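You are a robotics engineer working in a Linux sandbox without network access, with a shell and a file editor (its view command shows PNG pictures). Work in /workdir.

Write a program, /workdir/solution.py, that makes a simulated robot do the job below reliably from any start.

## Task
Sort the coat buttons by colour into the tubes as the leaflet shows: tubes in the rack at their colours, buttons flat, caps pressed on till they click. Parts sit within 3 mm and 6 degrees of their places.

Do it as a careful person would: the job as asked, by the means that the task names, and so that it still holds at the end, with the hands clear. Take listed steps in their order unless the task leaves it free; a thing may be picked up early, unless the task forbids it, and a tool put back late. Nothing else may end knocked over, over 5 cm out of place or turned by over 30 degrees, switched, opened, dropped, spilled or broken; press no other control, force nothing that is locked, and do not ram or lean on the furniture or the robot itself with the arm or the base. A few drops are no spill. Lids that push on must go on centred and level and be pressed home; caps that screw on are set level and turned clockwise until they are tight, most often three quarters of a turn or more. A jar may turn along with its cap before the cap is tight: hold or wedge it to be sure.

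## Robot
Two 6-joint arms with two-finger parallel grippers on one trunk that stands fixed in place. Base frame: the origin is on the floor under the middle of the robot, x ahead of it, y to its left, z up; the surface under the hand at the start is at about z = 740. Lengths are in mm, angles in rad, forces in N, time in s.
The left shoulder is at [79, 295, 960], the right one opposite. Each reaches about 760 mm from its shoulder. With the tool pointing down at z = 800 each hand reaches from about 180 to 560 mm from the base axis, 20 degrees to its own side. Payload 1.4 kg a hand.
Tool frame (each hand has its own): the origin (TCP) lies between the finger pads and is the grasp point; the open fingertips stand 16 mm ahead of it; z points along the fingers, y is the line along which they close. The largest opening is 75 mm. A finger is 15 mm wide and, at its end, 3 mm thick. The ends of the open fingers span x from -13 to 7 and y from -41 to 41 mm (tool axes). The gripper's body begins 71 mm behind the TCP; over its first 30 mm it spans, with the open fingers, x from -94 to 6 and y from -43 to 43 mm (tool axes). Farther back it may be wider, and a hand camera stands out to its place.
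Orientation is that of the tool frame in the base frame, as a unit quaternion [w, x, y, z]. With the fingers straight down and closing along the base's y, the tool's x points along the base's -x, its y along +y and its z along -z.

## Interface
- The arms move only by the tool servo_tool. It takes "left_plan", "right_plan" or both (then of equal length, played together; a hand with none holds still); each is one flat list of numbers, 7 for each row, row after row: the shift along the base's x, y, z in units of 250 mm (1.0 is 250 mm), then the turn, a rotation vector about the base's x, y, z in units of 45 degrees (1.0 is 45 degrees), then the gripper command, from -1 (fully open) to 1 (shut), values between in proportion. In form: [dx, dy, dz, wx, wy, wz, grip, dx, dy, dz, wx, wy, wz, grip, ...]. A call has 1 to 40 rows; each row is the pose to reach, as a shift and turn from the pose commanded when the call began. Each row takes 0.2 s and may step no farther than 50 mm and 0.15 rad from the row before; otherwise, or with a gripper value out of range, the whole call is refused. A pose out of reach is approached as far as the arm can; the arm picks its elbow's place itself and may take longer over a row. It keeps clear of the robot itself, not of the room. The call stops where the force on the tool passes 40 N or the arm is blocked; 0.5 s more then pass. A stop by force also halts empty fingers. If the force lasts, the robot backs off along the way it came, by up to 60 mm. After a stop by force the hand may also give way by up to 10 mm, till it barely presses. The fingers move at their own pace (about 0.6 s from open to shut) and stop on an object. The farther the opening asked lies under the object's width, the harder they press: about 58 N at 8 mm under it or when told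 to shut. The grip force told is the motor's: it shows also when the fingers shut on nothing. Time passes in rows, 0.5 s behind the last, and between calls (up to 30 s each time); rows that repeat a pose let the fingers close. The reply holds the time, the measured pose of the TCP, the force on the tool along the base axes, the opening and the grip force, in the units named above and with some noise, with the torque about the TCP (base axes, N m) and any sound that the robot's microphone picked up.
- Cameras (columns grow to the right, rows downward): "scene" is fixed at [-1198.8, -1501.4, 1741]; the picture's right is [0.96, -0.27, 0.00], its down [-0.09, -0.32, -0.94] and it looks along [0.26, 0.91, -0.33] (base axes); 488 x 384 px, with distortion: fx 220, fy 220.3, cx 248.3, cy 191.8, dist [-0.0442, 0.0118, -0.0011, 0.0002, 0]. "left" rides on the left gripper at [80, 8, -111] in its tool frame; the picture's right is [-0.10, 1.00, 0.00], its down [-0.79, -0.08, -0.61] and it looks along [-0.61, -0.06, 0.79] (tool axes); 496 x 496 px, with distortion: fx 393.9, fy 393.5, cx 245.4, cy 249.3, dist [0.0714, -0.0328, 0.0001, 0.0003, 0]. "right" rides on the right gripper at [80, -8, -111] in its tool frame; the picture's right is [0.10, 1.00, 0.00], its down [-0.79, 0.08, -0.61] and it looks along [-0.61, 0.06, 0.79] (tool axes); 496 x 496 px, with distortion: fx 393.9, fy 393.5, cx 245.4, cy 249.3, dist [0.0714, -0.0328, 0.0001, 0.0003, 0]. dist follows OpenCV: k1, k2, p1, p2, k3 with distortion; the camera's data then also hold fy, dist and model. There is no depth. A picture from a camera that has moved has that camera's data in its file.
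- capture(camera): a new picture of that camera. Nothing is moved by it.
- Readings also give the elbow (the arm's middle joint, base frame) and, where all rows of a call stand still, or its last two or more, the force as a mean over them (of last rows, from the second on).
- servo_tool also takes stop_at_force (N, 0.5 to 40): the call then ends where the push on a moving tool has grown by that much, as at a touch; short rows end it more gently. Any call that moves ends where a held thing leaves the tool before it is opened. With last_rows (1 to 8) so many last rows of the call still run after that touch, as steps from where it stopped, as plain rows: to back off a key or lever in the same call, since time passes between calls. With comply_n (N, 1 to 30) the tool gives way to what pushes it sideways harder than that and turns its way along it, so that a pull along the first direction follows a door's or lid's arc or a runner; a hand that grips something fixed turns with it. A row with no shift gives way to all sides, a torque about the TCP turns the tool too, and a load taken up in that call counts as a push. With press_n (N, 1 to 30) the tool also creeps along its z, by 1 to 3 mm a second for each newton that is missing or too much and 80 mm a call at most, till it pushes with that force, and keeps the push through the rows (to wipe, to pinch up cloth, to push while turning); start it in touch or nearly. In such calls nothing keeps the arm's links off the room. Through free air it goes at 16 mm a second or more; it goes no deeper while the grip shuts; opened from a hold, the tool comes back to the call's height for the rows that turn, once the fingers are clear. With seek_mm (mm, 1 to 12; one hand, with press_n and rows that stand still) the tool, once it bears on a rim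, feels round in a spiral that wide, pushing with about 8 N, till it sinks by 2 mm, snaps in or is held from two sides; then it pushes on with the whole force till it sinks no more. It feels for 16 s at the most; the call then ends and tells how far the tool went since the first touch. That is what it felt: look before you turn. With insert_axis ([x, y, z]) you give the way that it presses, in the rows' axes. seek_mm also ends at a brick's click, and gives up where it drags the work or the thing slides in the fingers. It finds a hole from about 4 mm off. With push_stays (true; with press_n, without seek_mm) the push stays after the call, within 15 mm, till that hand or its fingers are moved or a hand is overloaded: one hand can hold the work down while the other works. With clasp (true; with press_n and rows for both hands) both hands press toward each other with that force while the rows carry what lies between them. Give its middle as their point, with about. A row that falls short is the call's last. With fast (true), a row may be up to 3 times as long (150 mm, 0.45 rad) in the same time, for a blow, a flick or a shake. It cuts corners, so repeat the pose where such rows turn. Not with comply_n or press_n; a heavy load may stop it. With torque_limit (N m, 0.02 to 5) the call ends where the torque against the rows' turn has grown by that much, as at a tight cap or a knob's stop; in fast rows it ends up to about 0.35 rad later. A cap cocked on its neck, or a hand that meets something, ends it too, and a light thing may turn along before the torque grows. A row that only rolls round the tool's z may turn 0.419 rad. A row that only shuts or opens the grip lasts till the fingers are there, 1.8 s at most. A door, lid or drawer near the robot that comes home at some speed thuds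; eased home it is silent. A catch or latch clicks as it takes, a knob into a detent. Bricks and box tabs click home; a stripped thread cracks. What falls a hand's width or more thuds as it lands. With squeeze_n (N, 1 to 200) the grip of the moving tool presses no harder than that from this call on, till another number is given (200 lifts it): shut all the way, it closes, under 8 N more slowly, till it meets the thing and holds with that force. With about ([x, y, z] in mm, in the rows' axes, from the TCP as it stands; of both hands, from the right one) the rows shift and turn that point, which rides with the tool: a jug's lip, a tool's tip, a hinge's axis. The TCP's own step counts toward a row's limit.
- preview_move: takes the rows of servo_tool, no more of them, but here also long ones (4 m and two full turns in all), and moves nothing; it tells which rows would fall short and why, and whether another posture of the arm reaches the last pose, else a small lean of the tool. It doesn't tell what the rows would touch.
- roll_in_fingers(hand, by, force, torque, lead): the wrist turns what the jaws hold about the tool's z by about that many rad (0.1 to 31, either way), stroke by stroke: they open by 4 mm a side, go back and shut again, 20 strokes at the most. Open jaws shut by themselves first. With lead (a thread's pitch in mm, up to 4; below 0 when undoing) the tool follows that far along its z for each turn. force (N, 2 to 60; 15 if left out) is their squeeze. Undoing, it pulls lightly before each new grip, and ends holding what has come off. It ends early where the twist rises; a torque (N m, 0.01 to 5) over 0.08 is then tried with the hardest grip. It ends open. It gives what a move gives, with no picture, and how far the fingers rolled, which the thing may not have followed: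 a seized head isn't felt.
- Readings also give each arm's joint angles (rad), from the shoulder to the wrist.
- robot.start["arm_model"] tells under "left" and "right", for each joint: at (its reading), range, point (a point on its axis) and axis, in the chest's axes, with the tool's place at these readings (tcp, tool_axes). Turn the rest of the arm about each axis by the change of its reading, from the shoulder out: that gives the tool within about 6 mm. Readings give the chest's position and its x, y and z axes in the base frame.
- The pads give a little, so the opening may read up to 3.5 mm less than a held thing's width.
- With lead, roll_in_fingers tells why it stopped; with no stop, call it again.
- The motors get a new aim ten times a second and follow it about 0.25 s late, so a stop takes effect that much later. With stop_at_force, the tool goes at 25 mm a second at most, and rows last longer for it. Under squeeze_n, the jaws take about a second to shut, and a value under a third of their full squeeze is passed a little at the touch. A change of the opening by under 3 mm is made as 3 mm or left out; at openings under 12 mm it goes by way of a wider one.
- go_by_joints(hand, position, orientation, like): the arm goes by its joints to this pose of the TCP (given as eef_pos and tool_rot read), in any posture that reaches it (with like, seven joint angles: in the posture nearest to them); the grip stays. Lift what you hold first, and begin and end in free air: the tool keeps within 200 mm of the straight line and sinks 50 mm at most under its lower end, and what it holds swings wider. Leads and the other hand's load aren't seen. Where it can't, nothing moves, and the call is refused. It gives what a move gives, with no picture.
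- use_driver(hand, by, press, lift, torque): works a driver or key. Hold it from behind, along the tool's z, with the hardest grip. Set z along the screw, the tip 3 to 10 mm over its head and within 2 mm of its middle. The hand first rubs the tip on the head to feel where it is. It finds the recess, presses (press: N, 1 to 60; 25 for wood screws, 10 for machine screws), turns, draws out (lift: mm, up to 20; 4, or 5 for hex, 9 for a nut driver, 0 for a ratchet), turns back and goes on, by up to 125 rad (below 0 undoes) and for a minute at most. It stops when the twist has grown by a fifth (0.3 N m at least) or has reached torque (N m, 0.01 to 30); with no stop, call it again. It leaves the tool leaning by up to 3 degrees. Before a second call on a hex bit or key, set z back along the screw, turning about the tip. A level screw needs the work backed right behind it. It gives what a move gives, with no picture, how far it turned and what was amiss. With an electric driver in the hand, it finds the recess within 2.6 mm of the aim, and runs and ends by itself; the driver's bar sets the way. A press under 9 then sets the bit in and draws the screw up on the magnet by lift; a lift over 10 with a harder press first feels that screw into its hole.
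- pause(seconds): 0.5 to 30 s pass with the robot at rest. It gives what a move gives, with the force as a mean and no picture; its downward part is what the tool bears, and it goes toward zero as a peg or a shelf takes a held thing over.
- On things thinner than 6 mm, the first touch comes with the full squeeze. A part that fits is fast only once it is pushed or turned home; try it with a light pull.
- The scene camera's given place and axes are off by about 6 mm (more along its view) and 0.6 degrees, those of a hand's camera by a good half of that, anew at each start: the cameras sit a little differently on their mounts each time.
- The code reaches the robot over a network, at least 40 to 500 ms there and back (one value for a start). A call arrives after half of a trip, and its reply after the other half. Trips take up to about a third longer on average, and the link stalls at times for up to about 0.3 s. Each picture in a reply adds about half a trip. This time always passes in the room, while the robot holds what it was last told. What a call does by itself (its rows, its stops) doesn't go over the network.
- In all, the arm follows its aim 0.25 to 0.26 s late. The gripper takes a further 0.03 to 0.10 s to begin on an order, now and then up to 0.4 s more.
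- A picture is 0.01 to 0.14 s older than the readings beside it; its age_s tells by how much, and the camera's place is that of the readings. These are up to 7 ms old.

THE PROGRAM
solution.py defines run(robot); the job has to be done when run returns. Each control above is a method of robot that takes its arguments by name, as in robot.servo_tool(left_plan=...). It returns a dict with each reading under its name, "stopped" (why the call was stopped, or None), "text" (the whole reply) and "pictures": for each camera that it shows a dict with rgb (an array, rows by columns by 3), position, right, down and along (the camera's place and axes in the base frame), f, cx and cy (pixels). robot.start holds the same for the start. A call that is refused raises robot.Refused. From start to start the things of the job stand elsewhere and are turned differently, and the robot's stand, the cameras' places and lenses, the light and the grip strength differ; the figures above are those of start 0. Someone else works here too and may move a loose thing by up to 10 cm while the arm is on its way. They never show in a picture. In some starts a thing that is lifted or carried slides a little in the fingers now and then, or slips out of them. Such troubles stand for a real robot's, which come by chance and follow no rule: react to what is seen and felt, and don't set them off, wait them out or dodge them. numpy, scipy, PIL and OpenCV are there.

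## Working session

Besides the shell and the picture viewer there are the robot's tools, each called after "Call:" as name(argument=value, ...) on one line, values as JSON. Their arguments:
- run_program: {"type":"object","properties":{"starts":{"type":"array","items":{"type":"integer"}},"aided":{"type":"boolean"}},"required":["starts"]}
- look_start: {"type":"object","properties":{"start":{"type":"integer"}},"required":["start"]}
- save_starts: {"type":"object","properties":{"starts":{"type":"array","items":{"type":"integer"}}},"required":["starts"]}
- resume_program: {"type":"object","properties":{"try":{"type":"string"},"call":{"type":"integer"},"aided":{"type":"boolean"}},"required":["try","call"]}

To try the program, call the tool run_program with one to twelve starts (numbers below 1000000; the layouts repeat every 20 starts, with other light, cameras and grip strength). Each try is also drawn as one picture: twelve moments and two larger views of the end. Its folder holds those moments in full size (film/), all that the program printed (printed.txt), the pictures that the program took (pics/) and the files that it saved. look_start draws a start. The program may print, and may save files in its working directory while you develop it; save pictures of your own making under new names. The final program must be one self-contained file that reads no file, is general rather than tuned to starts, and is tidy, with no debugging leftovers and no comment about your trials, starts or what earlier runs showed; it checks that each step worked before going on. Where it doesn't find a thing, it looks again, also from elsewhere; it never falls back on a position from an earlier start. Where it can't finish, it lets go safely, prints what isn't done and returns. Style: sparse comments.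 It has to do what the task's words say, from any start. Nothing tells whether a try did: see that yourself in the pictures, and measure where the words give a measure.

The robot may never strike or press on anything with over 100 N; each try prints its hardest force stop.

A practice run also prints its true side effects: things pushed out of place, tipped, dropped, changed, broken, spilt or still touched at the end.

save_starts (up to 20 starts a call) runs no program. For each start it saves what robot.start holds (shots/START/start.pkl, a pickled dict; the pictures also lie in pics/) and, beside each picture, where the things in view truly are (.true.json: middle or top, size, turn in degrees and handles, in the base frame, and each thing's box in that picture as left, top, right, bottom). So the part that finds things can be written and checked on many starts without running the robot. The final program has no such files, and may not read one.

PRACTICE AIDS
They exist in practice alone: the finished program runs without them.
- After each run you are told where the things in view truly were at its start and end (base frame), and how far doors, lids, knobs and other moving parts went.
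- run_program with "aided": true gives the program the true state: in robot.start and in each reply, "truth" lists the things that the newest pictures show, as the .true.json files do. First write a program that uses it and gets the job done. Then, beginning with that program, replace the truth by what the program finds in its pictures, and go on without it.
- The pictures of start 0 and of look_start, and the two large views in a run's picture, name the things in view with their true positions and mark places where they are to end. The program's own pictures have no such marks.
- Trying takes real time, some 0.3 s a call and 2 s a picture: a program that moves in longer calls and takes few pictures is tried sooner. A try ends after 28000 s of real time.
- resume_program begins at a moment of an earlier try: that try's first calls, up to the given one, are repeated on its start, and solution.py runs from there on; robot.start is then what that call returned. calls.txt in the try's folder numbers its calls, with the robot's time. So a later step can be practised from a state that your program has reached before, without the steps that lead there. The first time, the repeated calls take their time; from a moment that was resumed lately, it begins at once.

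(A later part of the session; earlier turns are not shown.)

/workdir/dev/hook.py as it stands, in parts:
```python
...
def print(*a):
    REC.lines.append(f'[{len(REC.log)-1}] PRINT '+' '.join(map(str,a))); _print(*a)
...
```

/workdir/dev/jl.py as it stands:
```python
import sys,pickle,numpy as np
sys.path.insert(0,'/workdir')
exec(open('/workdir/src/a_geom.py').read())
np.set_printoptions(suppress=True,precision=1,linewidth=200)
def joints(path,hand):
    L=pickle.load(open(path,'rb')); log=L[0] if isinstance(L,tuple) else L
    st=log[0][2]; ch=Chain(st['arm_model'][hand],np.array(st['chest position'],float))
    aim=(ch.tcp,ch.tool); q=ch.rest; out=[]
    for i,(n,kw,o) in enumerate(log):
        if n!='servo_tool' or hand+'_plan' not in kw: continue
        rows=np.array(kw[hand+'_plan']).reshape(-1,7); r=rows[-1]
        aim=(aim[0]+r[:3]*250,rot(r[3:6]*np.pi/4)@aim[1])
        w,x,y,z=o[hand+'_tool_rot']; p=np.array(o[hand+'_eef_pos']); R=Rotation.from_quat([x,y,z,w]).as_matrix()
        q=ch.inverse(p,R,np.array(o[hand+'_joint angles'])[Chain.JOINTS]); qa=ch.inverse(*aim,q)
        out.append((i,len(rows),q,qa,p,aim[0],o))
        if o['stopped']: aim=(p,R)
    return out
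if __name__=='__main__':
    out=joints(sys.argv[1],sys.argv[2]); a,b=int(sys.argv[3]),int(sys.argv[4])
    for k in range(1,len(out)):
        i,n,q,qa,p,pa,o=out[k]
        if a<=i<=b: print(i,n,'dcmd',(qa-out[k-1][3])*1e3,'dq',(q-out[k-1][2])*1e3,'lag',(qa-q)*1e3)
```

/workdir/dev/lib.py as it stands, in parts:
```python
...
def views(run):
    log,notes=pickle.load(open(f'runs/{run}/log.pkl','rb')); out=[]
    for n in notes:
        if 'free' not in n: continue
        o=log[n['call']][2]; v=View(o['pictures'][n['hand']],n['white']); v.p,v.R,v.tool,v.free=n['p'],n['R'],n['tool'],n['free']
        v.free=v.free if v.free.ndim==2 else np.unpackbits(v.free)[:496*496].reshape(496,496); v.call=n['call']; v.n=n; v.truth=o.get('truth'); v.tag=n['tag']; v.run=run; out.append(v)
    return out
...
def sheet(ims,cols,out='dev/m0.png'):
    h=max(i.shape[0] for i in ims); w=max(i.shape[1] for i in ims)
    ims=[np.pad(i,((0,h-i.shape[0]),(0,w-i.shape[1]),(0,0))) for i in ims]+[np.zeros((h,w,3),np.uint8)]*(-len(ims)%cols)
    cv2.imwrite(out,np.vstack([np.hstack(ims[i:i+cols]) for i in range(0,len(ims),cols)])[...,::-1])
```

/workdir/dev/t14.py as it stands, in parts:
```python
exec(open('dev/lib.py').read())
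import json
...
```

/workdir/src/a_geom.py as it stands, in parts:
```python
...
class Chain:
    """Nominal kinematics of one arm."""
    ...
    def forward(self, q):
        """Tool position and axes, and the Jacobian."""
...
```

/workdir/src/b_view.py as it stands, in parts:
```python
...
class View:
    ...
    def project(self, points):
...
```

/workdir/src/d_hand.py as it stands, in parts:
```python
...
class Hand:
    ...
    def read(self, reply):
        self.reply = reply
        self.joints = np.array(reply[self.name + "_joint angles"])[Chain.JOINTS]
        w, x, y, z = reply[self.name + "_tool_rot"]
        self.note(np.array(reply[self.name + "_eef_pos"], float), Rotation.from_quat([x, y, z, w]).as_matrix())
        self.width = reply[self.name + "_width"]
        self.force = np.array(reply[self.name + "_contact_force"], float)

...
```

```bash
cd /workdir && cut -c1-150 runs/012_start8/dbg.txt | tail -n +121 | grep -v "loose\|pick\|  held\|  tube " | awk 'NR<14 || NR>62' ; cat > dev/tr.py <<'E'
exec(open('dev/jl.py').read().split("if __name__")[0])
out=joints(f'runs/{sys.argv[1]}/log.pkl',sys.argv[2]); h=sys.argv[2]
for a,b in zip(sys.argv[3::2],sys.argv[4::2]):
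  for k in range(1,len(out)):
    i,n,q,qa,p,pa,o=out[k]
    jr=np.array(o[h+'_joint angles'])[Chain.JOINTS]
    if int(a)<=i<=int(b): print(i,n,'p',p,'lead',pa-p,'lagq',((qa-jr)*1e3).round().astype(int),'F',np.array(o[h+'_contact_force']),o[h+'_width'])
E
python3 dev/tr.py 012_start8 left 238 244 288 311
```

```text
[319]   floor 741.4
[320]   see yellow button [-1.4 -0.3  1.7] z 741.3
[337]   grip miss [-29.0  -6.7   1.8] width 0.4 F 0.1
[338] PRINT TROUBLE the yellow button was missed
[360] PRINT TROUBLE the yellow button is not where it was
[362] PRINT TROUBLE the yellow button is not where it was
[370] PRINT TROUBLE the yellow button is not where it was
[372] PRINT TROUBLE the yellow button is not where it was
[380] PRINT TROUBLE the yellow button is not where it was
[382] PRINT TROUBLE the yellow button is not where it was
[384] PRINT TROUBLE the yellow button is not where it was
[386] PRINT TROUBLE the pink button is not where it was
[388] PRINT TROUBLE the pink button is not where it was
[643]     cap [  2.1  -0.8 -11.1] lead -28 F [-0.8 -0.0  9.5] None []
[644]     cap [  2.5  -0.4 -11.2] lead -32 F [-1.1 -0.0 10.7] None []
[645]     cap [  2.3  -0.6 -11.5] lead -36 F [ 0.2 -0.8 12.1] None []
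[650]   TRUTH blue-banded  [442.0, -15.0, 771.0] tilt 0; coat button [442.0, -14.0, 765.0] tilt 0; coat button [442.0, -14.0, 759.0] tilt 0; tube cap 
[652]   see yellow cap [1.8 3.6 2.2] z 745.0
[654]   see yellow cap [ 0.1 -0.3 -1.7] z 743.3
[658]   grip miss [-0.3 -0.0 -3.4] width 42.1 F 19.1
[660]   rack n 33 share 0.28 dt [ 0.4 -0.8 -0.2] dr [ 0.0  0.0 -0.0]
[660] PRINT TROUBLE the rack is not where it was
238 13 p [268.9 230.1 797. ] lead [-4.  -2.2 -3.7] lagq [ 10  10  12 -14  -4  11] F [ 0.2 -0.4  1.6] 44.6
240 3 p [261.1 229.9 781.4] lead [-4.2 -2.8 -2.2] lagq [11  7  8 -7 -8 16] F [0.4 1.1 1.4] 44.6
241 2 p [257.5 228.2 772.5] lead [-1.4 -2.8 -1.3] lagq [  6   0   8 -14  -7  11] F [-1.4  0.9  0.5] 44.6
242 1 p [257.6 228.3 772.5] lead [ 0.6 -1.8 -7.5] lagq [  4  28  13 -52  -2   7] F [-0.9  0.6  0.6] 44.6
243 2 p [257.6 228.2 772.5] lead [  3.3  -1.2 -14.8] lagq [   2   60   21 -103    3    4] F [-0.5  1.   1.5] 44.6
244 1 p [257.6 228.2 772.5] lead [  3.3  -1.2 -19.8] lagq [   2   83   25 -130    3    4] F [-0.5  1.2  0.6] 44.6
288 8 p [369.  218.2 784.2] lead [  2.8  47.3 -37.8] lagq [-114   69   67 -145   41 -102] F [-0.6  0.3  0. ] 44.6
289 3 p [381.6 228.8 769.8] lead [  2.8  45.1 -36.2] lagq [-109   69   58 -142   30  -97] F [-0.7 -1.5 -0.2] 44.6
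290 3 p [383.3 223.3 765. ] lead [  2.5  40.9 -36.7] lagq [-107   72   54 -140   12  -88] F [-2.8  0.3  1.7] 44.6
291 1 p [385.  222.7 762.4] lead [  0.7  43.  -37.4] lagq [-109   77   52 -134   15  -89] F [ 1.1 -1.   0.9] 44.6
292 1 p [384.7 223.2 759.2] lead [  1.   42.5 -39.2] lagq [-108   84   51 -136   15  -89] F [ 1.3 -0.1  3.3] 44.6
293 1 p [384.7 223.1 758.8] lead [  1.   42.6 -43.8] lagq [-108   99   48 -150   15  -89] F [ 0.4 -0.1  6.1] 44.6
295 6 p [378.3 186.6 784.7] lead [  6.5  36.4 -25.3] lagq [ -94   22   77 -129   10  -85] F [-1.7  1.1 -1. ] 44.6
296 6 p [378.6 213.4 775.1] lead [  3.4  46.  -36. ] lagq [-110   66   64 -138   34  -98] F [ 1.6 -1.6  0.5] 44.6
297 3 p [382.3 223.8 765.4] lead [  1.4  47.4 -38.6] lagq [-112   73   64 -149   37 -102] F [-0.1 -0.6  2.6] 44.6
298 3 p [382.2 221.2 760.5] lead [  1.5  44.5 -37.4] lagq [-110   73   55 -139   20  -99] F [-0.6 -1.3  0.9] 44.6
299 3 p [388.4 224.5 769.3] lead [  6.7  43.6 -27.3] lagq [-105   44   55 -129   26  -99] F [ 1.1 -0.1 -0.3] 44.6
300 5 p [382.8 196.6 770.3] lead [  2.6  41.8 -35.6] lagq [ -97   60   72 -141   27  -96] F [-3.7  1.9  0.5] 44.6
301 5 p [380.  216.9 764.7] lead [  0.2  46.1 -37.6] lagq [-110   71   66 -144   37  -85] F [ 0.2 -0.2  0.5] 44.6
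302 2 p [381.8 224.3 761.6] lead [  0.4  46.5 -37.5] lagq [-111   73   62 -143   31  -99] F [ 0.7 -1.2  1.7] 44.6
303 4 p [395.8 221.5 764. ] lead [  5.9  42.2 -34.5] lagq [-109   67   49 -136    4  -96] F [-5.  -0.1  0.4] 44.6
304 9 p [356.  226.5 770.2] lead [ -0.2  42.3 -33.9] lagq [-109   70   48 -113   28  -94] F [-2.5 -1.   0.5] 44.6
305 8 p [396.5 222.5 770.8] lead [  9.4  45.2 -34.5] lagq [-107   70   39 -134   31  -96] F [-2.2  0.  -0.9] 44.6
306 6 p [380.2 200.8 765.5] lead [ -1.2  41.6 -35.3] lagq [ -93   61   69 -124   32  -92] F [ 2.3 -0.4  1.6] 44.6
307 4 p [374.3 216.5 761.5] lead [  3.6  46.4 -34.2] lagq [-111   62   58 -134   37  -88] F [-0.2 -1.1  0. ] 44.6
308 5 p [390.1 226.  775.7] lead [ 10.9  44.4 -26.6] lagq [-108   37   57 -142   28  -95] F [ 0.7 -1.2 -1.6] 44.6
309 3 p [388.4 221.1 769.7] lead [  4.3  42.3 -34. ] lagq [-108   65   52 -132   12  -98] F [-1.4 -0.3  0.5] 44.6
310 2 p [386.2 222.4 766.1] lead [  0.4  44.1 -37.8] lagq [-111   77   53 -131   16  -98] F [-2.3  0.2  1.2] 44.6
311 6 p [385.3 222.1 765.4] lead [  1.3  44.4 -37.1] lagq [-109   75   53 -131   19  -98] F [ 1.6 -0.9  1.8] 0.0
```

```bash
cd /workdir && python3 - <<'E'
import pickle,re,collections
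std=re.compile(r'^(t:|left_|right_|chest|left joints|right joints)')
for r in ('012_start8','012_start7','010_start1'):
    log,n=pickle.load(open(f'runs/{r}/log.pkl','rb')); c=collections.OrderedDict()
    for i,(nm,kw,o) in enumerate(log[1:],1):
        if nm!='servo_tool': continue
        for l in o['text'].split('\n'):
            if not std.match(l): c.setdefault(re.sub(r'-?[\d.]+','#',l)[:230],[]).append(i)
    for k,v in c.items(): print(r,k,v[:12])
    if r=='012_start8': print(log[242][2]['left_joint angles'],log[0][2]['arm_model']['left']['range'],list(log[242][2]))
E
sed -n '/pick blue cap/,$p' runs/012_start8/dbg.txt | cut -c1-150 | head -32
```

```text
012_start8 left hand out of reach, approached as far as the arm can: row # (row #: the arm would meet the robot's body; short by # mm and # rad) [242, 243, 244, 270, 271, 272, 385, 439, 461, 469]
012_start8 left hand out of reach, approached as far as the arm can: row # (row #: joint # at its end (# is at the shoulder); short by # mm and # rad) [274, 278, 349, 355, 363, 367, 391, 395, 401, 407, 409, 429]
012_start8 left hand out of reach, approached as far as the arm can: row # (row #: the arm can't take that pose from this posture; short by # mm and # rad) [415, 417, 419, 421, 425]
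012_start8 stops so far: #, the hardest at # N [481, 482, 484, 485, 486, 487, 488, 489, 490, 491, 493, 494]
012_start8 stopped in row # (left hand): the force on the tool passed its limit at # N (the readings are from after the stop); the commanded pose is now the measured one [481]
[0.323, 0.171, 0.0, 2.58, 0.225, 1.534, -0.019] [[-2.58309, 3.01942], [-1.53589, 2.05949], [0.0, 0.0], [0.03491, 3.05433], [-1.53589, 1.53589], [0.03491, 3.10669], [-2.05949, 2.05949]] ['stopped', 'text', 't', 'left_eef_pos', 'left_tool_rot', 'left_contact_force', 'left_wrist_torque', 'left_width', 'left_gripper_force', 'left_joint angles', 'left_elbow', 'left hand out of reach, approached as far as the arm can', 'right_eef_pos', 'right_tool_rot', 'right_contact_force', 'right_wrist_torque', 'right_width', 'right_gripper_force', 'right_joint angles', 'right_elbow', "left joints allow a turn about the tool's z of", 'chest position', 'chest axes', 'truth', 'pictures']
010_start1 stops so far: # [173]
010_start1 stopped in row # (left hand): the arm was blocked (hand on something outside); the commanded pose is now the measured one [173]
010_start1 stops so far: #, the hardest at # N [174, 175, 176, 177, 178, 179, 180, 181, 182, 183, 184, 185]
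010_start1 stopped in row # (left hand): the force on the tool passed its limit at # N (the readings are from after the stop); the commanded pose is now the measured one [174, 175, 176, 177, 178, 179, 180, 181, 182, 187, 188, 189]
[589] pick blue cap right pitch 9 swing 0.0
[592] PRINT TROUBLE the blue cap is not where it was
[600] loose pink cap [ 355.0 -262.0], blue cap [ 426.0 -250.0], cream cap [ 498.0 -236.0], yellow cap [ 570.0 -223.0]
[600] pick blue cap right pitch 9 swing 0.0
[602]   see blue cap [0.7 2.8 0.1] z 744.1
[604]   see blue cap [ 0.9  0.2 -1.6] z 742.5
[616]   grip miss [0.6 0.5 0.1] width 42.1 F 20.2
[618]   held [-0.3  0.2  0.7] tilt [ 0.2  0.3 -0.0] share 0.83 seen 0.81
[618]   tube [-0.4 -0.3  0.0] tilt [-0.0  0.1] share 0.98 seen 0.62
[618]   aim off [ 3.0 -1.8 25.1]
[621]   held [-0.4  0.1  0.5] tilt [ 0.1  0.0 -0.0] share 0.86 seen 0.81
[621]   tube [-0.3 -0.3 -0.1] tilt [0.1 0.0] share 0.98 seen 0.33
[621]   aim off [0.0 1.1 4.9]
[632]     cap [-0.9 -1.3  1.8] lead 3 F [ 2.5 -0.5  0.0] None []
[633]     cap [ 0.9 -1.0  0.9] lead -0 F [ 1.1 -0.6  1.5] None []
[634]     cap [ 2.1 -0.9 -0.6] lead -2 F [ 3.1 -0.1  1.4] None []
[635]     cap [ 1.7 -0.8 -2.2] lead -5 F [1.5 0.9 0.9] None []
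[636]     cap [ 1.7 -0.3 -4.3] lead -7 F [ 2.1 -0.6  1.5] None []
[637]     cap [ 2.2 -0.7 -7.6] lead -7 F [-0.7 -0.2  0.9] None []
[638]     cap [  1.7  -0.4 -10.2] lead -9 F [-0.7 -1.4  3.5] None []
[639]     cap [  1.9  -0.3 -10.5] lead -13 F [-0.8 -0.3  4.2] None []
[640]     cap [  2.1  -0.4 -10.7] lead -16 F [-3.9  0.8  6.0] None []
[641]     cap [  2.2  -0.5 -10.8] lead -20 F [ 2.0 -0.7  8.6] None []
[642]     cap [  2.1  -0.5 -11.1] lead -24 F [-0.2 -0.2  9.9] None []
[643]     cap [  2.1  -0.8 -11.1] lead -28 F [-0.8 -0.0  9.5] None []
[644]     cap [  2.5  -0.4 -11.2] lead -32 F [-1.1 -0.0 10.7] None []
[645]     cap [  2.3  -0.6 -11.5] lead -36 F [ 0.2 -0.8 12.1] None []
[650]   TRUTH blue-banded  [442.0, -15.0, 771.0] tilt 0; coat button [442.0, -14.0, 765.0] tilt 0; coat button [442.0, -14.0, 759.0] tilt 0; tube cap 
[650] pick yellow cap right pitch 11 swing 0.0
[652]   see yellow cap [1.8 3.6 2.2] z 745.0
[654]   see yellow cap [ 0.1 -0.3 -1.7] z 743.3
[658]   grip miss [-0.3 -0.0 -3.4] width 42.1 F 19.1
```

```bash
cd /workdir && cat > dev/t15.py <<'E'
exec(open('dev/jl.py').read().split("if __name__")[0])
for run,h,a,b in (('012_start8','right',634,646),('012_start8','left',207,210),('012_start8','right',112,116)):
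    log=pickle.load(open(f'runs/{run}/log.pkl','rb'))[0]; st=log[0][2]; ch=Chain(st['arm_model'][h],np.array(st['chest position'],float))
    for i,n,q,qa,p,pa,o in joints(f'runs/{run}/log.pkl',h):
        if a<=i<=b:
            jr=np.array(o[h+'_joint angles'])[Chain.JOINTS]; J=ch.forward(jr)[2]
            W=np.r_[np.array(o[h+'_contact_force'])/1000,o[h+'_wrist_torque']]
            print(i,'lag',((qa-jr)*1e3).round().astype(int),'tau',[round(float(x),2) for x in -J.T@W])
E
python3 dev/t15.py; cut -c1-200 runs/012_start7/dbg.txt | grep -v "  in \|feel" | tail -22
```

```text
634 lag [3 4 2 8 0 1] tau [-0.02, 1.02, 1.13, 0.65, -0.02, 0.01]
635 lag [ 2 10  3  2  0  0] tau [-0.45, 0.57, 0.57, 0.28, 0.16, -0.01]
636 lag [ 3 15  1  2  3  1] tau [0.26, 0.89, 0.85, 0.37, -0.09, -0.0]
637 lag [ 2 12  8 -5  3  0] tau [0.14, 0.22, -0.07, -0.26, -0.03, -0.01]
638 lag [ 2 18  3 -5  3  0] tau [0.64, 1.36, 0.48, -0.35, -0.21, 0.08]
639 lag [  2  23  10 -15   3   0] tau [0.13, 1.7, 0.64, -0.35, -0.08, 0.02]
640 lag [  3  28  14 -24   3   1] tau [-0.3, 2.07, 0.18, -1.09, 0.13, -0.06]
641 lag [  2  34  15 -32   3   0] tau [0.36, 4.12, 2.46, 0.23, -0.11, -0.02]
642 lag [  2  40  21 -43   3   0] tau [0.11, 4.39, 2.13, -0.29, -0.06, 0.02]
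643 lag [  0  46  26 -54   1   0] tau [0.04, 4.16, 1.9, -0.39, -0.03, -0.01]
644 lag [  3  52  32 -65   3   0] tau [0.01, 4.63, 2.06, -0.52, -0.01, 0.01]
645 lag [  0  58  35 -73   1   0] tau [0.37, 5.45, 2.75, -0.24, -0.1, 0.02]
646 lag [ 2  2  6 -5 -2  0] tau [0.15, 0.5, 0.8, 0.55, 0.01, 0.0]
207 lag [  1  14   1  -5 -10   7] tau [0.05, 0.18, 0.01, -0.1, -0.09, 0.03]
208 lag [  1  16   5 -10 -10   7] tau [0.06, 0.5, 0.13, -0.16, -0.08, 0.0]
209 lag [  1  33   8 -30 -10   7] tau [-0.09, 2.06, 0.49, -0.63, -0.07, -0.01]
210 lag [  1  50  11 -49 -10   7] tau [0.18, 3.31, 1.2, -0.66, -0.33, 0.06]
112 lag [-6  4 -7 -9  6 -8] tau [0.17, -0.89, -1.7, -1.04, -0.04, -0.01]
113 lag [ -7  14   1  -6   1 -10] tau [-0.19, 0.45, 0.49, 0.12, 0.09, -0.06]
114 lag [ -7  28  12 -25  -2 -11] tau [-0.51, 1.51, 0.47, -0.39, 0.15, -0.03]
115 lag [ -6  45  13 -55   4 -11] tau [-0.46, 2.92, 0.42, -1.14, 0.27, -0.12]
116 lag [ -6  52  17 -66   2 -11] tau [-0.66, 3.55, 0.75, -1.09, 0.28, -0.07]
[53]   see blue tube [-5.1  0.5 -0.9] z 743.7
[58]   grip miss [-0.2  0.6 -2.0] width 35.2 F 13.8
[60]   held [1.0 0.1 0.1] tilt [-0.1 -0.4 -0.0] share 0.75 seen 0.81
[60]   aim off [ 1.2 -1.9 63.3]
[63]   held [-0.0 -0.0  0.0] tilt [-0.1 -0.4 -0.0] share 0.85 seen 0.80
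[63]   aim off [-0.8  0.1 21.6]
[68]   seated [-0.6 -0.7  1.5]
[72]   check [-0.1  0.2  0.2] tilt [-0.0 -0.1] share 0.76
[92] loose pink tube [ 468.0 -155.0], cream cap [ 397.0 -227.0], yellow cap [ 467.0 -227.0], cream tube [ 320.0 -156.0], pink cap [ 248.0 -228.0], blue cap [ 321.0 -228.0]
[113] loose pink tube [ 457.0 -150.0]
[113] PRINT TROUBLE no loose yellow tube is to be seen
[134] loose pink tube [ 468.0 -155.0], yellow cap [ 471.0 -225.0], cream cap [ 397.0 -227.0], cream tube [ 320.0 -156.0], pink cap [ 247.0 -228.0], blue cap [ 320.0 -228.0]
[155] loose pink tube [ 457.0 -150.0]
[155] PRINT TROUBLE no loose yellow tube is to be seen
[176] loose cream tube [ 324.0 -158.0], yellow cap [ 471.0 -225.0], cream cap [ 397.0 -227.0], pink tube [ 466.0 -156.0], blue cap [ 320.0 -228.0]
[197] loose pink tube [ 458.0 -149.0]
[197] PRINT TROUBLE no loose yellow tube is to be seen
[197] pick pink tube right pitch 9 swing 0.0
[200]   see pink tube [ 1.3 -4.9 -0.0] z 743.4
[209]   grip miss [-0.2 -0.5 -0.1] width 35.2 F 14.5
[211]   rack n 93 share 0.74 dt [ 0.1  1.5 -1.1] dr [-0.1 -0.0  0.1]
[211] PRINT TROUBLE the rack is not where it was
```

```bash
cd /workdir && cat > dev/show.py <<'E'
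exec(open('dev/lib.py').read())
# show.py size cols run:call[:crop] ...
size,cols=int(sys.argv[1]),int(sys.argv[2]); ims=[]; C={}
for a in sys.argv[3:]:
    r,c,*k=a.split(':'); V=C.setdefault(r,None) or views(r); C[r]=V
    v=[v for v in V if v.call<=int(c)][-1]; im=np.uint8(v.rgb).copy()
    cs,_=cv2.findContours(v.free,cv2.RETR_LIST,cv2.CHAIN_APPROX_NONE); cv2.drawContours(im,cs,-1,(0,255,0),1)
    if k:
        u=v.project(v.tool[0]+v.tool[1]@[3,0,16]).astype(int); h=int(k[0]); im=np.pad(im,((h,h),(h,h),(0,0)))[u[1]:u[1]+2*h,u[0]:u[0]+2*h]
    im=cv2.resize(im,(size,size),interpolation=cv2.INTER_AREA if size<im.shape[0] else cv2.INTER_CUBIC); cv2.putText(im,f'{r[-7:]}:{v.call}',(3,14),0,.5,(255,0,0),1); ims.append(im)
sheet(ims,cols)
E
python3 dev/show.py 400 3 012_start7:211 012_start8:129 012_start8:592 012_start8:660 012_start8:197:110 012_start8:233:110
python3 - <<'E'
import pickle,numpy as np
np.set_printoptions(suppress=True,precision=2)
for r,f in (('012_start7',lambda n:n['kind']=='tube' and n['t'][0]<280 and n['call']<95),('012_start8',lambda n:590<n['call']<593)):
  for n in pickle.load(open(f'/workdir/runs/{r}/log.pkl','rb'))[1]:
    if n['tag']=='cand' and f(n): print(n['call'],n['kind'],'%.2f %.2f %.2f'%(n['score'],n['share'],n['seen']),n['t'].round(),np.array(n['tint']),n['colour'])
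E
```

```text
33 tube 0.69 0.56 1.00 [ 248. -157.  744.] [33.45  0.37] cream
33 tube 0.50 0.40 1.00 [ 247. -231.  744.] [335.55   0.66] pink
41 tube 0.70 0.66 1.00 [ 249. -155.  744.] [41.69  0.22] cream
41 tube 0.51 0.37 1.00 [ 247. -227.  744.] [335.14   0.67] pink
47 tube 0.36 0.34 1.00 [277.  -4. 744.] [28.25  0.41] cream
74 tube 0.67 0.59 1.00 [ 248. -156.  744.] [42.54  0.23] cream
74 tube 0.50 0.41 1.00 [ 246. -232.  745.] [335.39   0.65] pink
82 tube 0.70 0.64 1.00 [ 248. -156.  744.] [44.83  0.22] cream
82 tube 0.51 0.39 1.00 [ 245. -229.  744.] [335.42   0.67] pink
82 tube 0.38 0.44 1.00 [276. -10. 745.] [27.81  0.38] cream
```

View /workdir/dev/m0.png

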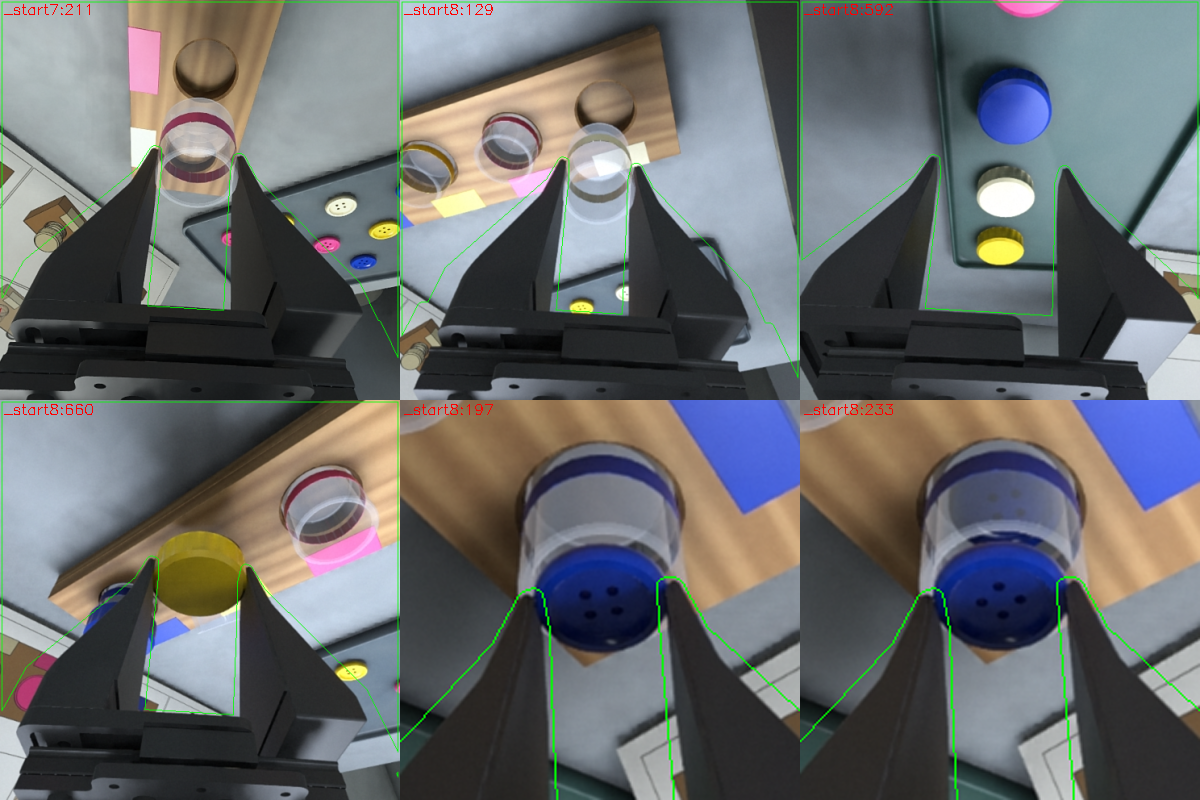

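```bash
cd /workdir && ls && wc -l src/* dev/* 2>/dev/null; cat src/a_geom.py src/b_view.py
```

```text
__pycache__
dev
pics
runs
shots
solution.py
src
start0
     100 src/a_geom.py
     239 src/b_view.py
     103 src/c_parts.py
     271 src/d_hand.py
     367 src/e_job.py
      57 dev/base.py
      17 dev/cam.py
      56 dev/e1.py
      20 dev/e2.py
      38 dev/e3.py
   15146 dev/fits.pkl
       9 dev/fr.py
      17 dev/fr2.py
      38 dev/hook.py
      22 dev/jl.py
       7 dev/jl2.py
      35 dev/kin.py
      23 dev/lib.py
    5964 dev/m0.png
   16645 dev/m1.png
   20036 dev/m2.png
       2 dev/mk.sh
      14 dev/mont.py
     474 dev/p0.png
      12 dev/plot.py
      18 dev/reach.py
      11 dev/show.py
      13 dev/t1.py
      15 dev/t10.py
      25 dev/t11.py
      16 dev/t12.py
       6 dev/t13.py
      13 dev/t14.py
       8 dev/t15.py
      21 dev/t2.py
      18 dev/t3.py
      35 dev/t4.py
      38 dev/t5.py
      10 dev/t6.py
       8 dev/t7.py
      10 dev/t8.py
      29 dev/t9.py
      14 dev/tab.py
       7 dev/tr.py
      57 dev/trk.py
   60084 total
"""Sort coat buttons into tubes by colour: tubes into the rack, buttons in, caps pressed on.

The joint readings are some degrees off, so each arm is calibrated against the rack as its camera
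sees it, and every grasp and release is aimed from a close picture.
"""
import cv2
import numpy as np
from scipy.spatial.transform import Rotation

UP = np.array([0.0, 0.0, 1.0])
COLOURS = ("blue", "yellow", "pink", "cream")  # the leaflet's order, also along the rack
BUTTON_COUNT = dict(blue=3, yellow=3, pink=3, cream=2)

TABLE_Z, TRAY_Z, RACK_Z = 740.0, 744.0, 764.0
HOLE_DEPTH, TUBE_FLOOR, CAP_DEPTH = 12.0, 2.0, 13.0
CARRY_Z = 812.0  # a carried part's foot clears capped tubes at this height
RACK_HALF = (140.0, 40.0)
HOLES = {c: np.array([u, 6.0, 0.0]) for c, u in zip(COLOURS, (-99.0, -33.0, 33.0, 99.0))}
LABEL_HALF, LABEL_BACK = 19.0, -22.0

MAX_OPENING = 75.0
TIP = np.array([6.0, 0.0, 16.0])  # the fingertips' corner on the camera's side, tool frame
DOWN = np.diag([-1.0, 1.0, -1.0])


class Trouble(Exception):
    """A step that did not work out."""


def rot(v):
    return cv2.Rodrigues(np.asarray(v, float))[0]


def rotvec(R):
    return Rotation.from_matrix(R).as_rotvec()


def norm(v):
    return float(np.linalg.norm(v))


def wrap(a):
    return (a + np.pi) % (2 * np.pi) - np.pi


def attitude(heading, pitch):
    """Tool axes with the jaws level and the fingers pitched from straight down toward the heading."""
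    return rot(UP * heading) @ rot([0, -pitch, 0]) @ DOWN


def heading_of(R):
    return np.arctan2(-R[0, 1], R[1, 1])


def pitch_of(R):
    return np.arctan2(-R[2, 0], -R[2, 2])


class Chain:
    """Nominal kinematics of one arm."""

    JOINTS = [0, 1, 3, 4, 5, 6]

    def __init__(self, model, chest):
        self.rest = np.array(model["at"])[self.JOINTS]
        self.limits = np.array(model["range"])[self.JOINTS]
        self.points = np.array(model["point"])[self.JOINTS] + chest
        axes = np.array(model["axis"])[self.JOINTS]
        self.axes = axes / np.linalg.norm(axes, axis=1)[:, None]
        self.tcp = np.array(model["tcp"]) + chest
        self.tool = Rotation.from_matrix(np.array(model["tool_axes"]).T).as_matrix()
        self.shoulder = self.points[0]

    def forward(self, q):
        """Tool position and axes, and the Jacobian."""
        R, t = np.eye(3), np.zeros(3)
        points, axes = np.empty((6, 3)), np.empty((6, 3))
        for i in range(6):
            points[i], axes[i] = R @ self.points[i] + t, R @ self.axes[i]
            R = R @ rot(self.axes[i] * (q[i] - self.rest[i]))
            t = points[i] - R @ self.points[i]
        p = R @ self.tcp + t
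        return p, R @ self.tool, np.vstack([np.cross(axes, p - points).T, axes.T])

    def inverse(self, p, R, q, forward=None):
        """Joint angles near q that give this pose, or None."""
        weight = np.array([1, 1, 1, 200, 200, 200.0])
        for _ in range(40):
            p1, R1, J = (forward or self.forward)(q)
            error = np.r_[p - p1, rotvec(R @ R1.T)] * weight
            if norm(error) < 0.02:
                return q
            J = J * weight[:, None]
            step = np.linalg.solve(J.T @ J + 10 * np.eye(6), J.T @ error)
            moved = np.clip(q + step * min(1, 0.5 / np.abs(step).max()), *self.limits.T)
            if norm(moved - q) < 1e-6:
                break
            q = moved
        return None


def finger_hulls(width):
    """Convex pieces of the fingers and the gripper's body, in the tool frame."""
    levels = [[(6, 16, 2.2), (-3, 16, 2.2)], [(6.3, -2, 5.5), (-17, -2, 5.5)],
              [(7, -52, 28), (-62, -52, 28)], [(7, -74, 28), (-94, -74, 28)]]
    hulls = [np.array([(x, side * (width / 2 + k * thick), z) for x, z, thick in a + b for k in (0, 1)])
             for side in (1, -1) for a, b in zip(levels, levels[1:])]
    return hulls + [np.array([(x, y, z) for x in (7, -94) for y in (-46, 46) for z in (-64, -95)])]


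def sample(image, uv):
    uv = uv.astype(np.float32)
    flat = uv.ndim == 2
    uv = uv[None] if flat else uv
    out = cv2.remap(image, uv[..., 0], uv[..., 1], cv2.INTER_LINEAR, borderValue=0)
    return out[0] if flat else out


class View:
    """A picture with the camera's place and a mask of what the gripper leaves free."""

    def __init__(self, picture, white):
        self.K = np.array([[picture["f"], 0, picture["cx"]],
                           [0, picture.get("fy", picture["f"]), picture["cy"]], [0, 0, 1]])
        self.dist = np.array(picture.get("dist", np.zeros(5)), float)
        self.rgb = np.asarray(picture["rgb"], np.float32)
        self.white = white
        self.image = cv2.GaussianBlur(self.rgb, (0, 0), 0.7) / np.float32(white)
        self.free = np.zeros(self.rgb.shape[:2], np.uint8)
        self.free[2:-2, 2:-2] = 1
        self.p, self.R = np.zeros(3), np.eye(3)

    def depth(self, points):
        return (points - self.p) @ self.R[:, 2]

    def project(self, points):
        local = (np.asarray(points, float) - self.p) @ self.R
        z = np.maximum(local[..., 2], 1)
        x, y = local[..., 0] / z, local[..., 1] / z
        r2 = np.minimum(x * x + y * y, 1.5)
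        k1, k2, p1, p2, k3 = self.dist
        gain = 1 + r2 * (k1 + r2 * (k2 + r2 * k3))
        u = x * gain + 2 * p1 * x * y + p2 * (r2 + 2 * x * x)
        v = y * gain + 2 * p2 * x * y + p1 * (r2 + 2 * y * y)
        uv = np.stack([u * self.K[0, 0] + self.K[0, 2], v * self.K[1, 1] + self.K[1, 2]], -1)
        return np.clip(uv, -5000, 5000)

    def rays(self, uv):
        flat = cv2.undistortPoints(np.asarray(uv, float).reshape(-1, 1, 2), self.K, self.dist).reshape(-1, 2)
        return np.c_[flat, np.ones(len(flat))] @ self.R.T

    def without(self, hulls, margin):
        """The free mask less the outlines of these convex point sets."""
        covered = np.zeros_like(self.free)
        for hull in hulls:
            hull = hull[self.depth(hull) > 10]
            if len(hull) > 2:
                cv2.fillConvexPoly(covered, cv2.convexHull(np.round(self.project(hull)).astype(np.int32)), 1)
        disc = cv2.getStructuringElement(cv2.MORPH_ELLIPSE, (2 * margin + 1,) * 2)
        return self.free * (cv2.dilate(covered, disc) == 0)

    def top_down(self, origin, size, pitch, z):
        """The picture as laid on the level plane at z, and where it is valid."""
        x, y = np.meshgrid(*[origin[i] + np.arange(size[i]) * pitch for i in (0, 1)])
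        points = np.stack([x, y, np.full_like(x, z)], -1)
        uv = self.project(points)
        return sample(self.image, uv), (sample(self.free, uv) > 0) & (self.depth(points) > 20)


class Fit:
    """Pose of an edge model in a picture, refined from a guess with the covariance `prior`.

    `model(eye)` gives edge points and tangents in the thing's frame, as seen from `eye` in that frame.
    """

    def __init__(self, view, model, t0, R0, prior, start=3.0, free=None, faint=0.8):
        free = view.free if free is None else free
        stiffness = np.linalg.inv(prior)
        x = np.zeros(6)
        scales = [s for s in (14, 10, 7, 5, 3.5, 2.5, 1.7, 1.2) if s <= start] + [1.0, 0.8, 0.8]
        for scale in scales:
            t, R = t0 + x[:3], rot(x[3:]) @ R0
            points, tangents = model((view.p - t) @ R)
            arms = points @ R.T
            uv = view.project(arms + t)
            along = view.project(arms + t + 0.2 * tangents @ R.T) - uv
            normal = np.c_[along[:, 1], -along[:, 0]] / (np.linalg.norm(along, axis=1)[:, None] + 1e-9)
            shift = np.stack([((view.project(arms + t + 0.1 * e) - uv) * normal).sum(1) * 10 for e in np.eye(3)], 1)
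            J = np.c_[shift, np.cross(arms, shift)]
            offset, strength, seen = self.find_edges(view, free, uv, normal, scale)
            seen &= view.depth(arms + t) > 30
            trust = np.clip(strength / faint, 0, 1) ** 2 * seen
            step = np.zeros(6)
            for _ in range(5):
                w = trust / (1 + ((offset - J @ step) / (0.6 * scale)) ** 2) ** 2 / (1.5 * scale) ** 2
                info = J.T @ (J * w[:, None])
                step = np.linalg.solve(info + stiffness, J.T @ (w * offset) - stiffness @ x)
            x = x + step
        self.t, self.R, self.x = t0 + x[:3], rot(x[3:]) @ R0, x
        self.info, self.cov = info, np.linalg.inv(info + stiffness)
        self.uv, self.residual, self.visible = uv + normal * offset[:, None], offset - J @ step, seen
        self.on_edge = seen & (trust > 0.2) & (np.abs(self.residual) < 1.0)
        self.count = int(self.on_edge.sum())
        self.share = self.count / max(1, seen.sum())
        self.seen = seen.mean()

    @staticmethod
    def find_edges(view, free, uv, normal, scale):
        step = 0.5 if scale < 3 else 1.0
        k = int(np.ceil((2.5 * scale + 2) / step))
        s = np.arange(-k, k + 1) * step
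        line = uv[:, None] + normal[:, None] * s[None, :, None]
        ok = sample(free, line) > 0
        slope = np.linalg.norm(np.gradient(np.sqrt(sample(view.image, line) + 5), step, axis=1), axis=2)
        rows = np.arange(len(uv))
        i = np.clip((slope * ok * np.exp(-0.5 * (s / (1.5 * scale + 0.5)) ** 2)).argmax(1), 1, len(s) - 2)
        for _ in range(3):
            here = slope[rows, i]
            i = np.clip(i + (slope[rows, i + 1] > here) - (slope[rows, i - 1] > here), 1, len(s) - 2)
        a, b, c = slope[rows, i - 1], slope[rows, i], slope[rows, i + 1]
        offset = s[i] + step * np.clip(0.5 * (a - c) / np.minimum(a - 2 * b + c, -1e-6), -1, 1)
        near = int(2 / step)
        return offset, b * ok[rows, i], ok[:, k - near:k + near + 1].all(1)


def spread(*sigmas):
    return np.diag(np.array(sigmas, float) ** 2)


def segment(a, b, step):
    a, b = np.array(a, float), np.array(b, float)
    n = max(2, int(norm(b - a) / step))
    return a + (np.arange(n)[:, None] + 0.5) / n * (b - a), np.tile((b - a) / norm(b - a), (n, 1))


def circle(radius, z, angles):
    c, s = np.cos(angles), np.sin(angles)
    return np.c_[radius * c, radius * s, z + 0 * c], np.c_[-s, c, 0 * c]


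def joined(pieces):
    return np.vstack([p[0] for p in pieces]), np.vstack([p[1] for p in pieces])


def rack_edges():
    a, b = RACK_HALF
    corners = [(-a, b, 0), (a, b, 0), (a, -b, 0), (-a, -b, 0), (-a, b, 0)]
    pieces = [segment(p, q, 3) for p, q in zip(corners, corners[1:])]
    for u, _, _ in HOLES.values():
        left, right = u - LABEL_HALF, u + LABEL_HALF
        corners = [(left, -b, 0), (left, LABEL_BACK, 0), (right, LABEL_BACK, 0), (right, -b, 0)]
        pieces += [segment(p, q, 2) for p, q in zip(corners, corners[1:])]
    return joined(pieces)


RACK_EDGES = rack_edges()


def rack_model(eye):
    return RACK_EDGES


def search_rack(view):
    """Rough place and turn of the rack: its wood and labels matched in a top-down map."""
    pitch, reach = 3.0, 168.0
    origin = np.array([130.0, -380.0]) - reach
    image, valid = view.top_down(origin, (295, 366), pitch, RACK_Z)
    r, g, b = np.moveaxis(image, -1, 0)
    total = r + g + b + 30
    rg, gb = (r - g) / total, (g - b) / total
    wood = (rg > 0.035) & (gb > 0.03) & (r > 60)
    blue, yellow, pink = rg + gb < -0.12, (gb > 0.08) & (rg <= 0.035), (rg > 0.06) & (gb < 0)
    maps = [np.float32(m & valid) for m in (wood, blue, yellow, pink, ~(wood | blue | yellow | pink))]
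    x, y = np.meshgrid(*[np.arange(-reach, reach + 1, pitch)] * 2)
    best = (-np.inf, None, None)
    for yaw in np.radians(np.arange(0, 360, 5)):
        u, v = x * np.cos(yaw) + y * np.sin(yaw), y * np.cos(yaw) - x * np.sin(yaw)
        inside = 1.0 * ((abs(u) < RACK_HALF[0]) & (abs(v) < RACK_HALF[1]))
        around = ((abs(u) < RACK_HALF[0] + 15) & (abs(v) < RACK_HALF[1] + 15)) - inside
        labels = [inside * (abs(u - h[0]) < LABEL_HALF) * (v < LABEL_BACK) for h in HOLES.values()]
        kernels = [inside - around - 1.5 * sum(labels), 3 * labels[0], 3 * labels[1], 3 * labels[2],
                   2 * labels[3] - inside]
        score = sum(cv2.matchTemplate(m, np.float32(k), cv2.TM_CCORR) for m, k in zip(maps, kernels))
        _, top, _, at = cv2.minMaxLoc(score)
        if top > best[0]:
            best = (top, np.r_[origin + reach + np.array(at) * pitch, RACK_Z], yaw)
    return best[0] * pitch ** 2 / (4 * RACK_HALF[0] * RACK_HALF[1]), best[1], best[2]


def fit_rack_widely(view, t, yaw, free=None):
    """The best rack fit from several guesses of the camera's tilt and distance."""
    guesses = [(np.zeros(3), 1.0)] + [(0.07 * np.array([np.cos(a), np.sin(a), 0]), k)
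                                      for a in np.arange(4) * np.pi / 2 for k in (0.95, 1.05)]
    best = None
    for tilt, k in guesses:
        fit = Fit(view, rack_model, view.p + (t - view.p) * k, rot(tilt) @ rot(UP * yaw),
                  spread(25, 25, 25, 0.08, 0.08, 0.08), start=10, free=free)
        if best is None or fit.count > best.count:
            best = fit
        if best.share > 0.93:
            break
    return best


def table_white(view):
    """The camera's colour cast, from the grey that fills most of the picture."""
    pixels = view.rgb[view.free > 0]
    pixels = pixels[(pixels.min(1) > 70) & (pixels.max(1) < 245)]
    tint = pixels / pixels.mean(1, keepdims=True)
    tint = tint[np.abs(tint - 1).max(1) < 0.2]
    if len(tint) < 2000:
        return np.ones(3)
    white = np.median(tint, 0)
    for _ in range(5):
        white = np.median(tint[np.argsort(np.abs(tint - white).sum(1))[:len(tint) // 3]], 0)
    return white


def fingertip_pixel(view, guess, outward):
    """Where a fingertip's dark outline ends against the table, to a part of a pixel; or None."""
    grey = view.rgb.mean(2)
    across = np.array([-outward[1], outward[0]])
    a, b = np.meshgrid(np.arange(-32, 32, 0.25), np.arange(-32, 40, 0.25))
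    patch = sample(grey, guess + a[..., None] * across - b[..., None] * outward)
    dark, bright = np.percentile(patch, 4), np.median(patch[:40])
    if bright < dark + 35:
        return None
    _, labels = cv2.connectedComponents(np.uint8(patch < (dark + bright) / 2))
    base = labels[-1][labels[-1] > 0]
    if not len(base):
        return None
    finger = labels == np.bincount(base).argmax()
    widths = finger.sum(1) / 4
    top = int(np.argmax(widths >= 3.5))
    if top < 8 or top + 24 >= len(widths) or not 5 < widths[top + 16] < 16:
        return None
    middle = a[top + 6:top + 12][finger[top + 6:top + 12]].mean()
    return guess + middle * across - b[top, 0] * outward
```

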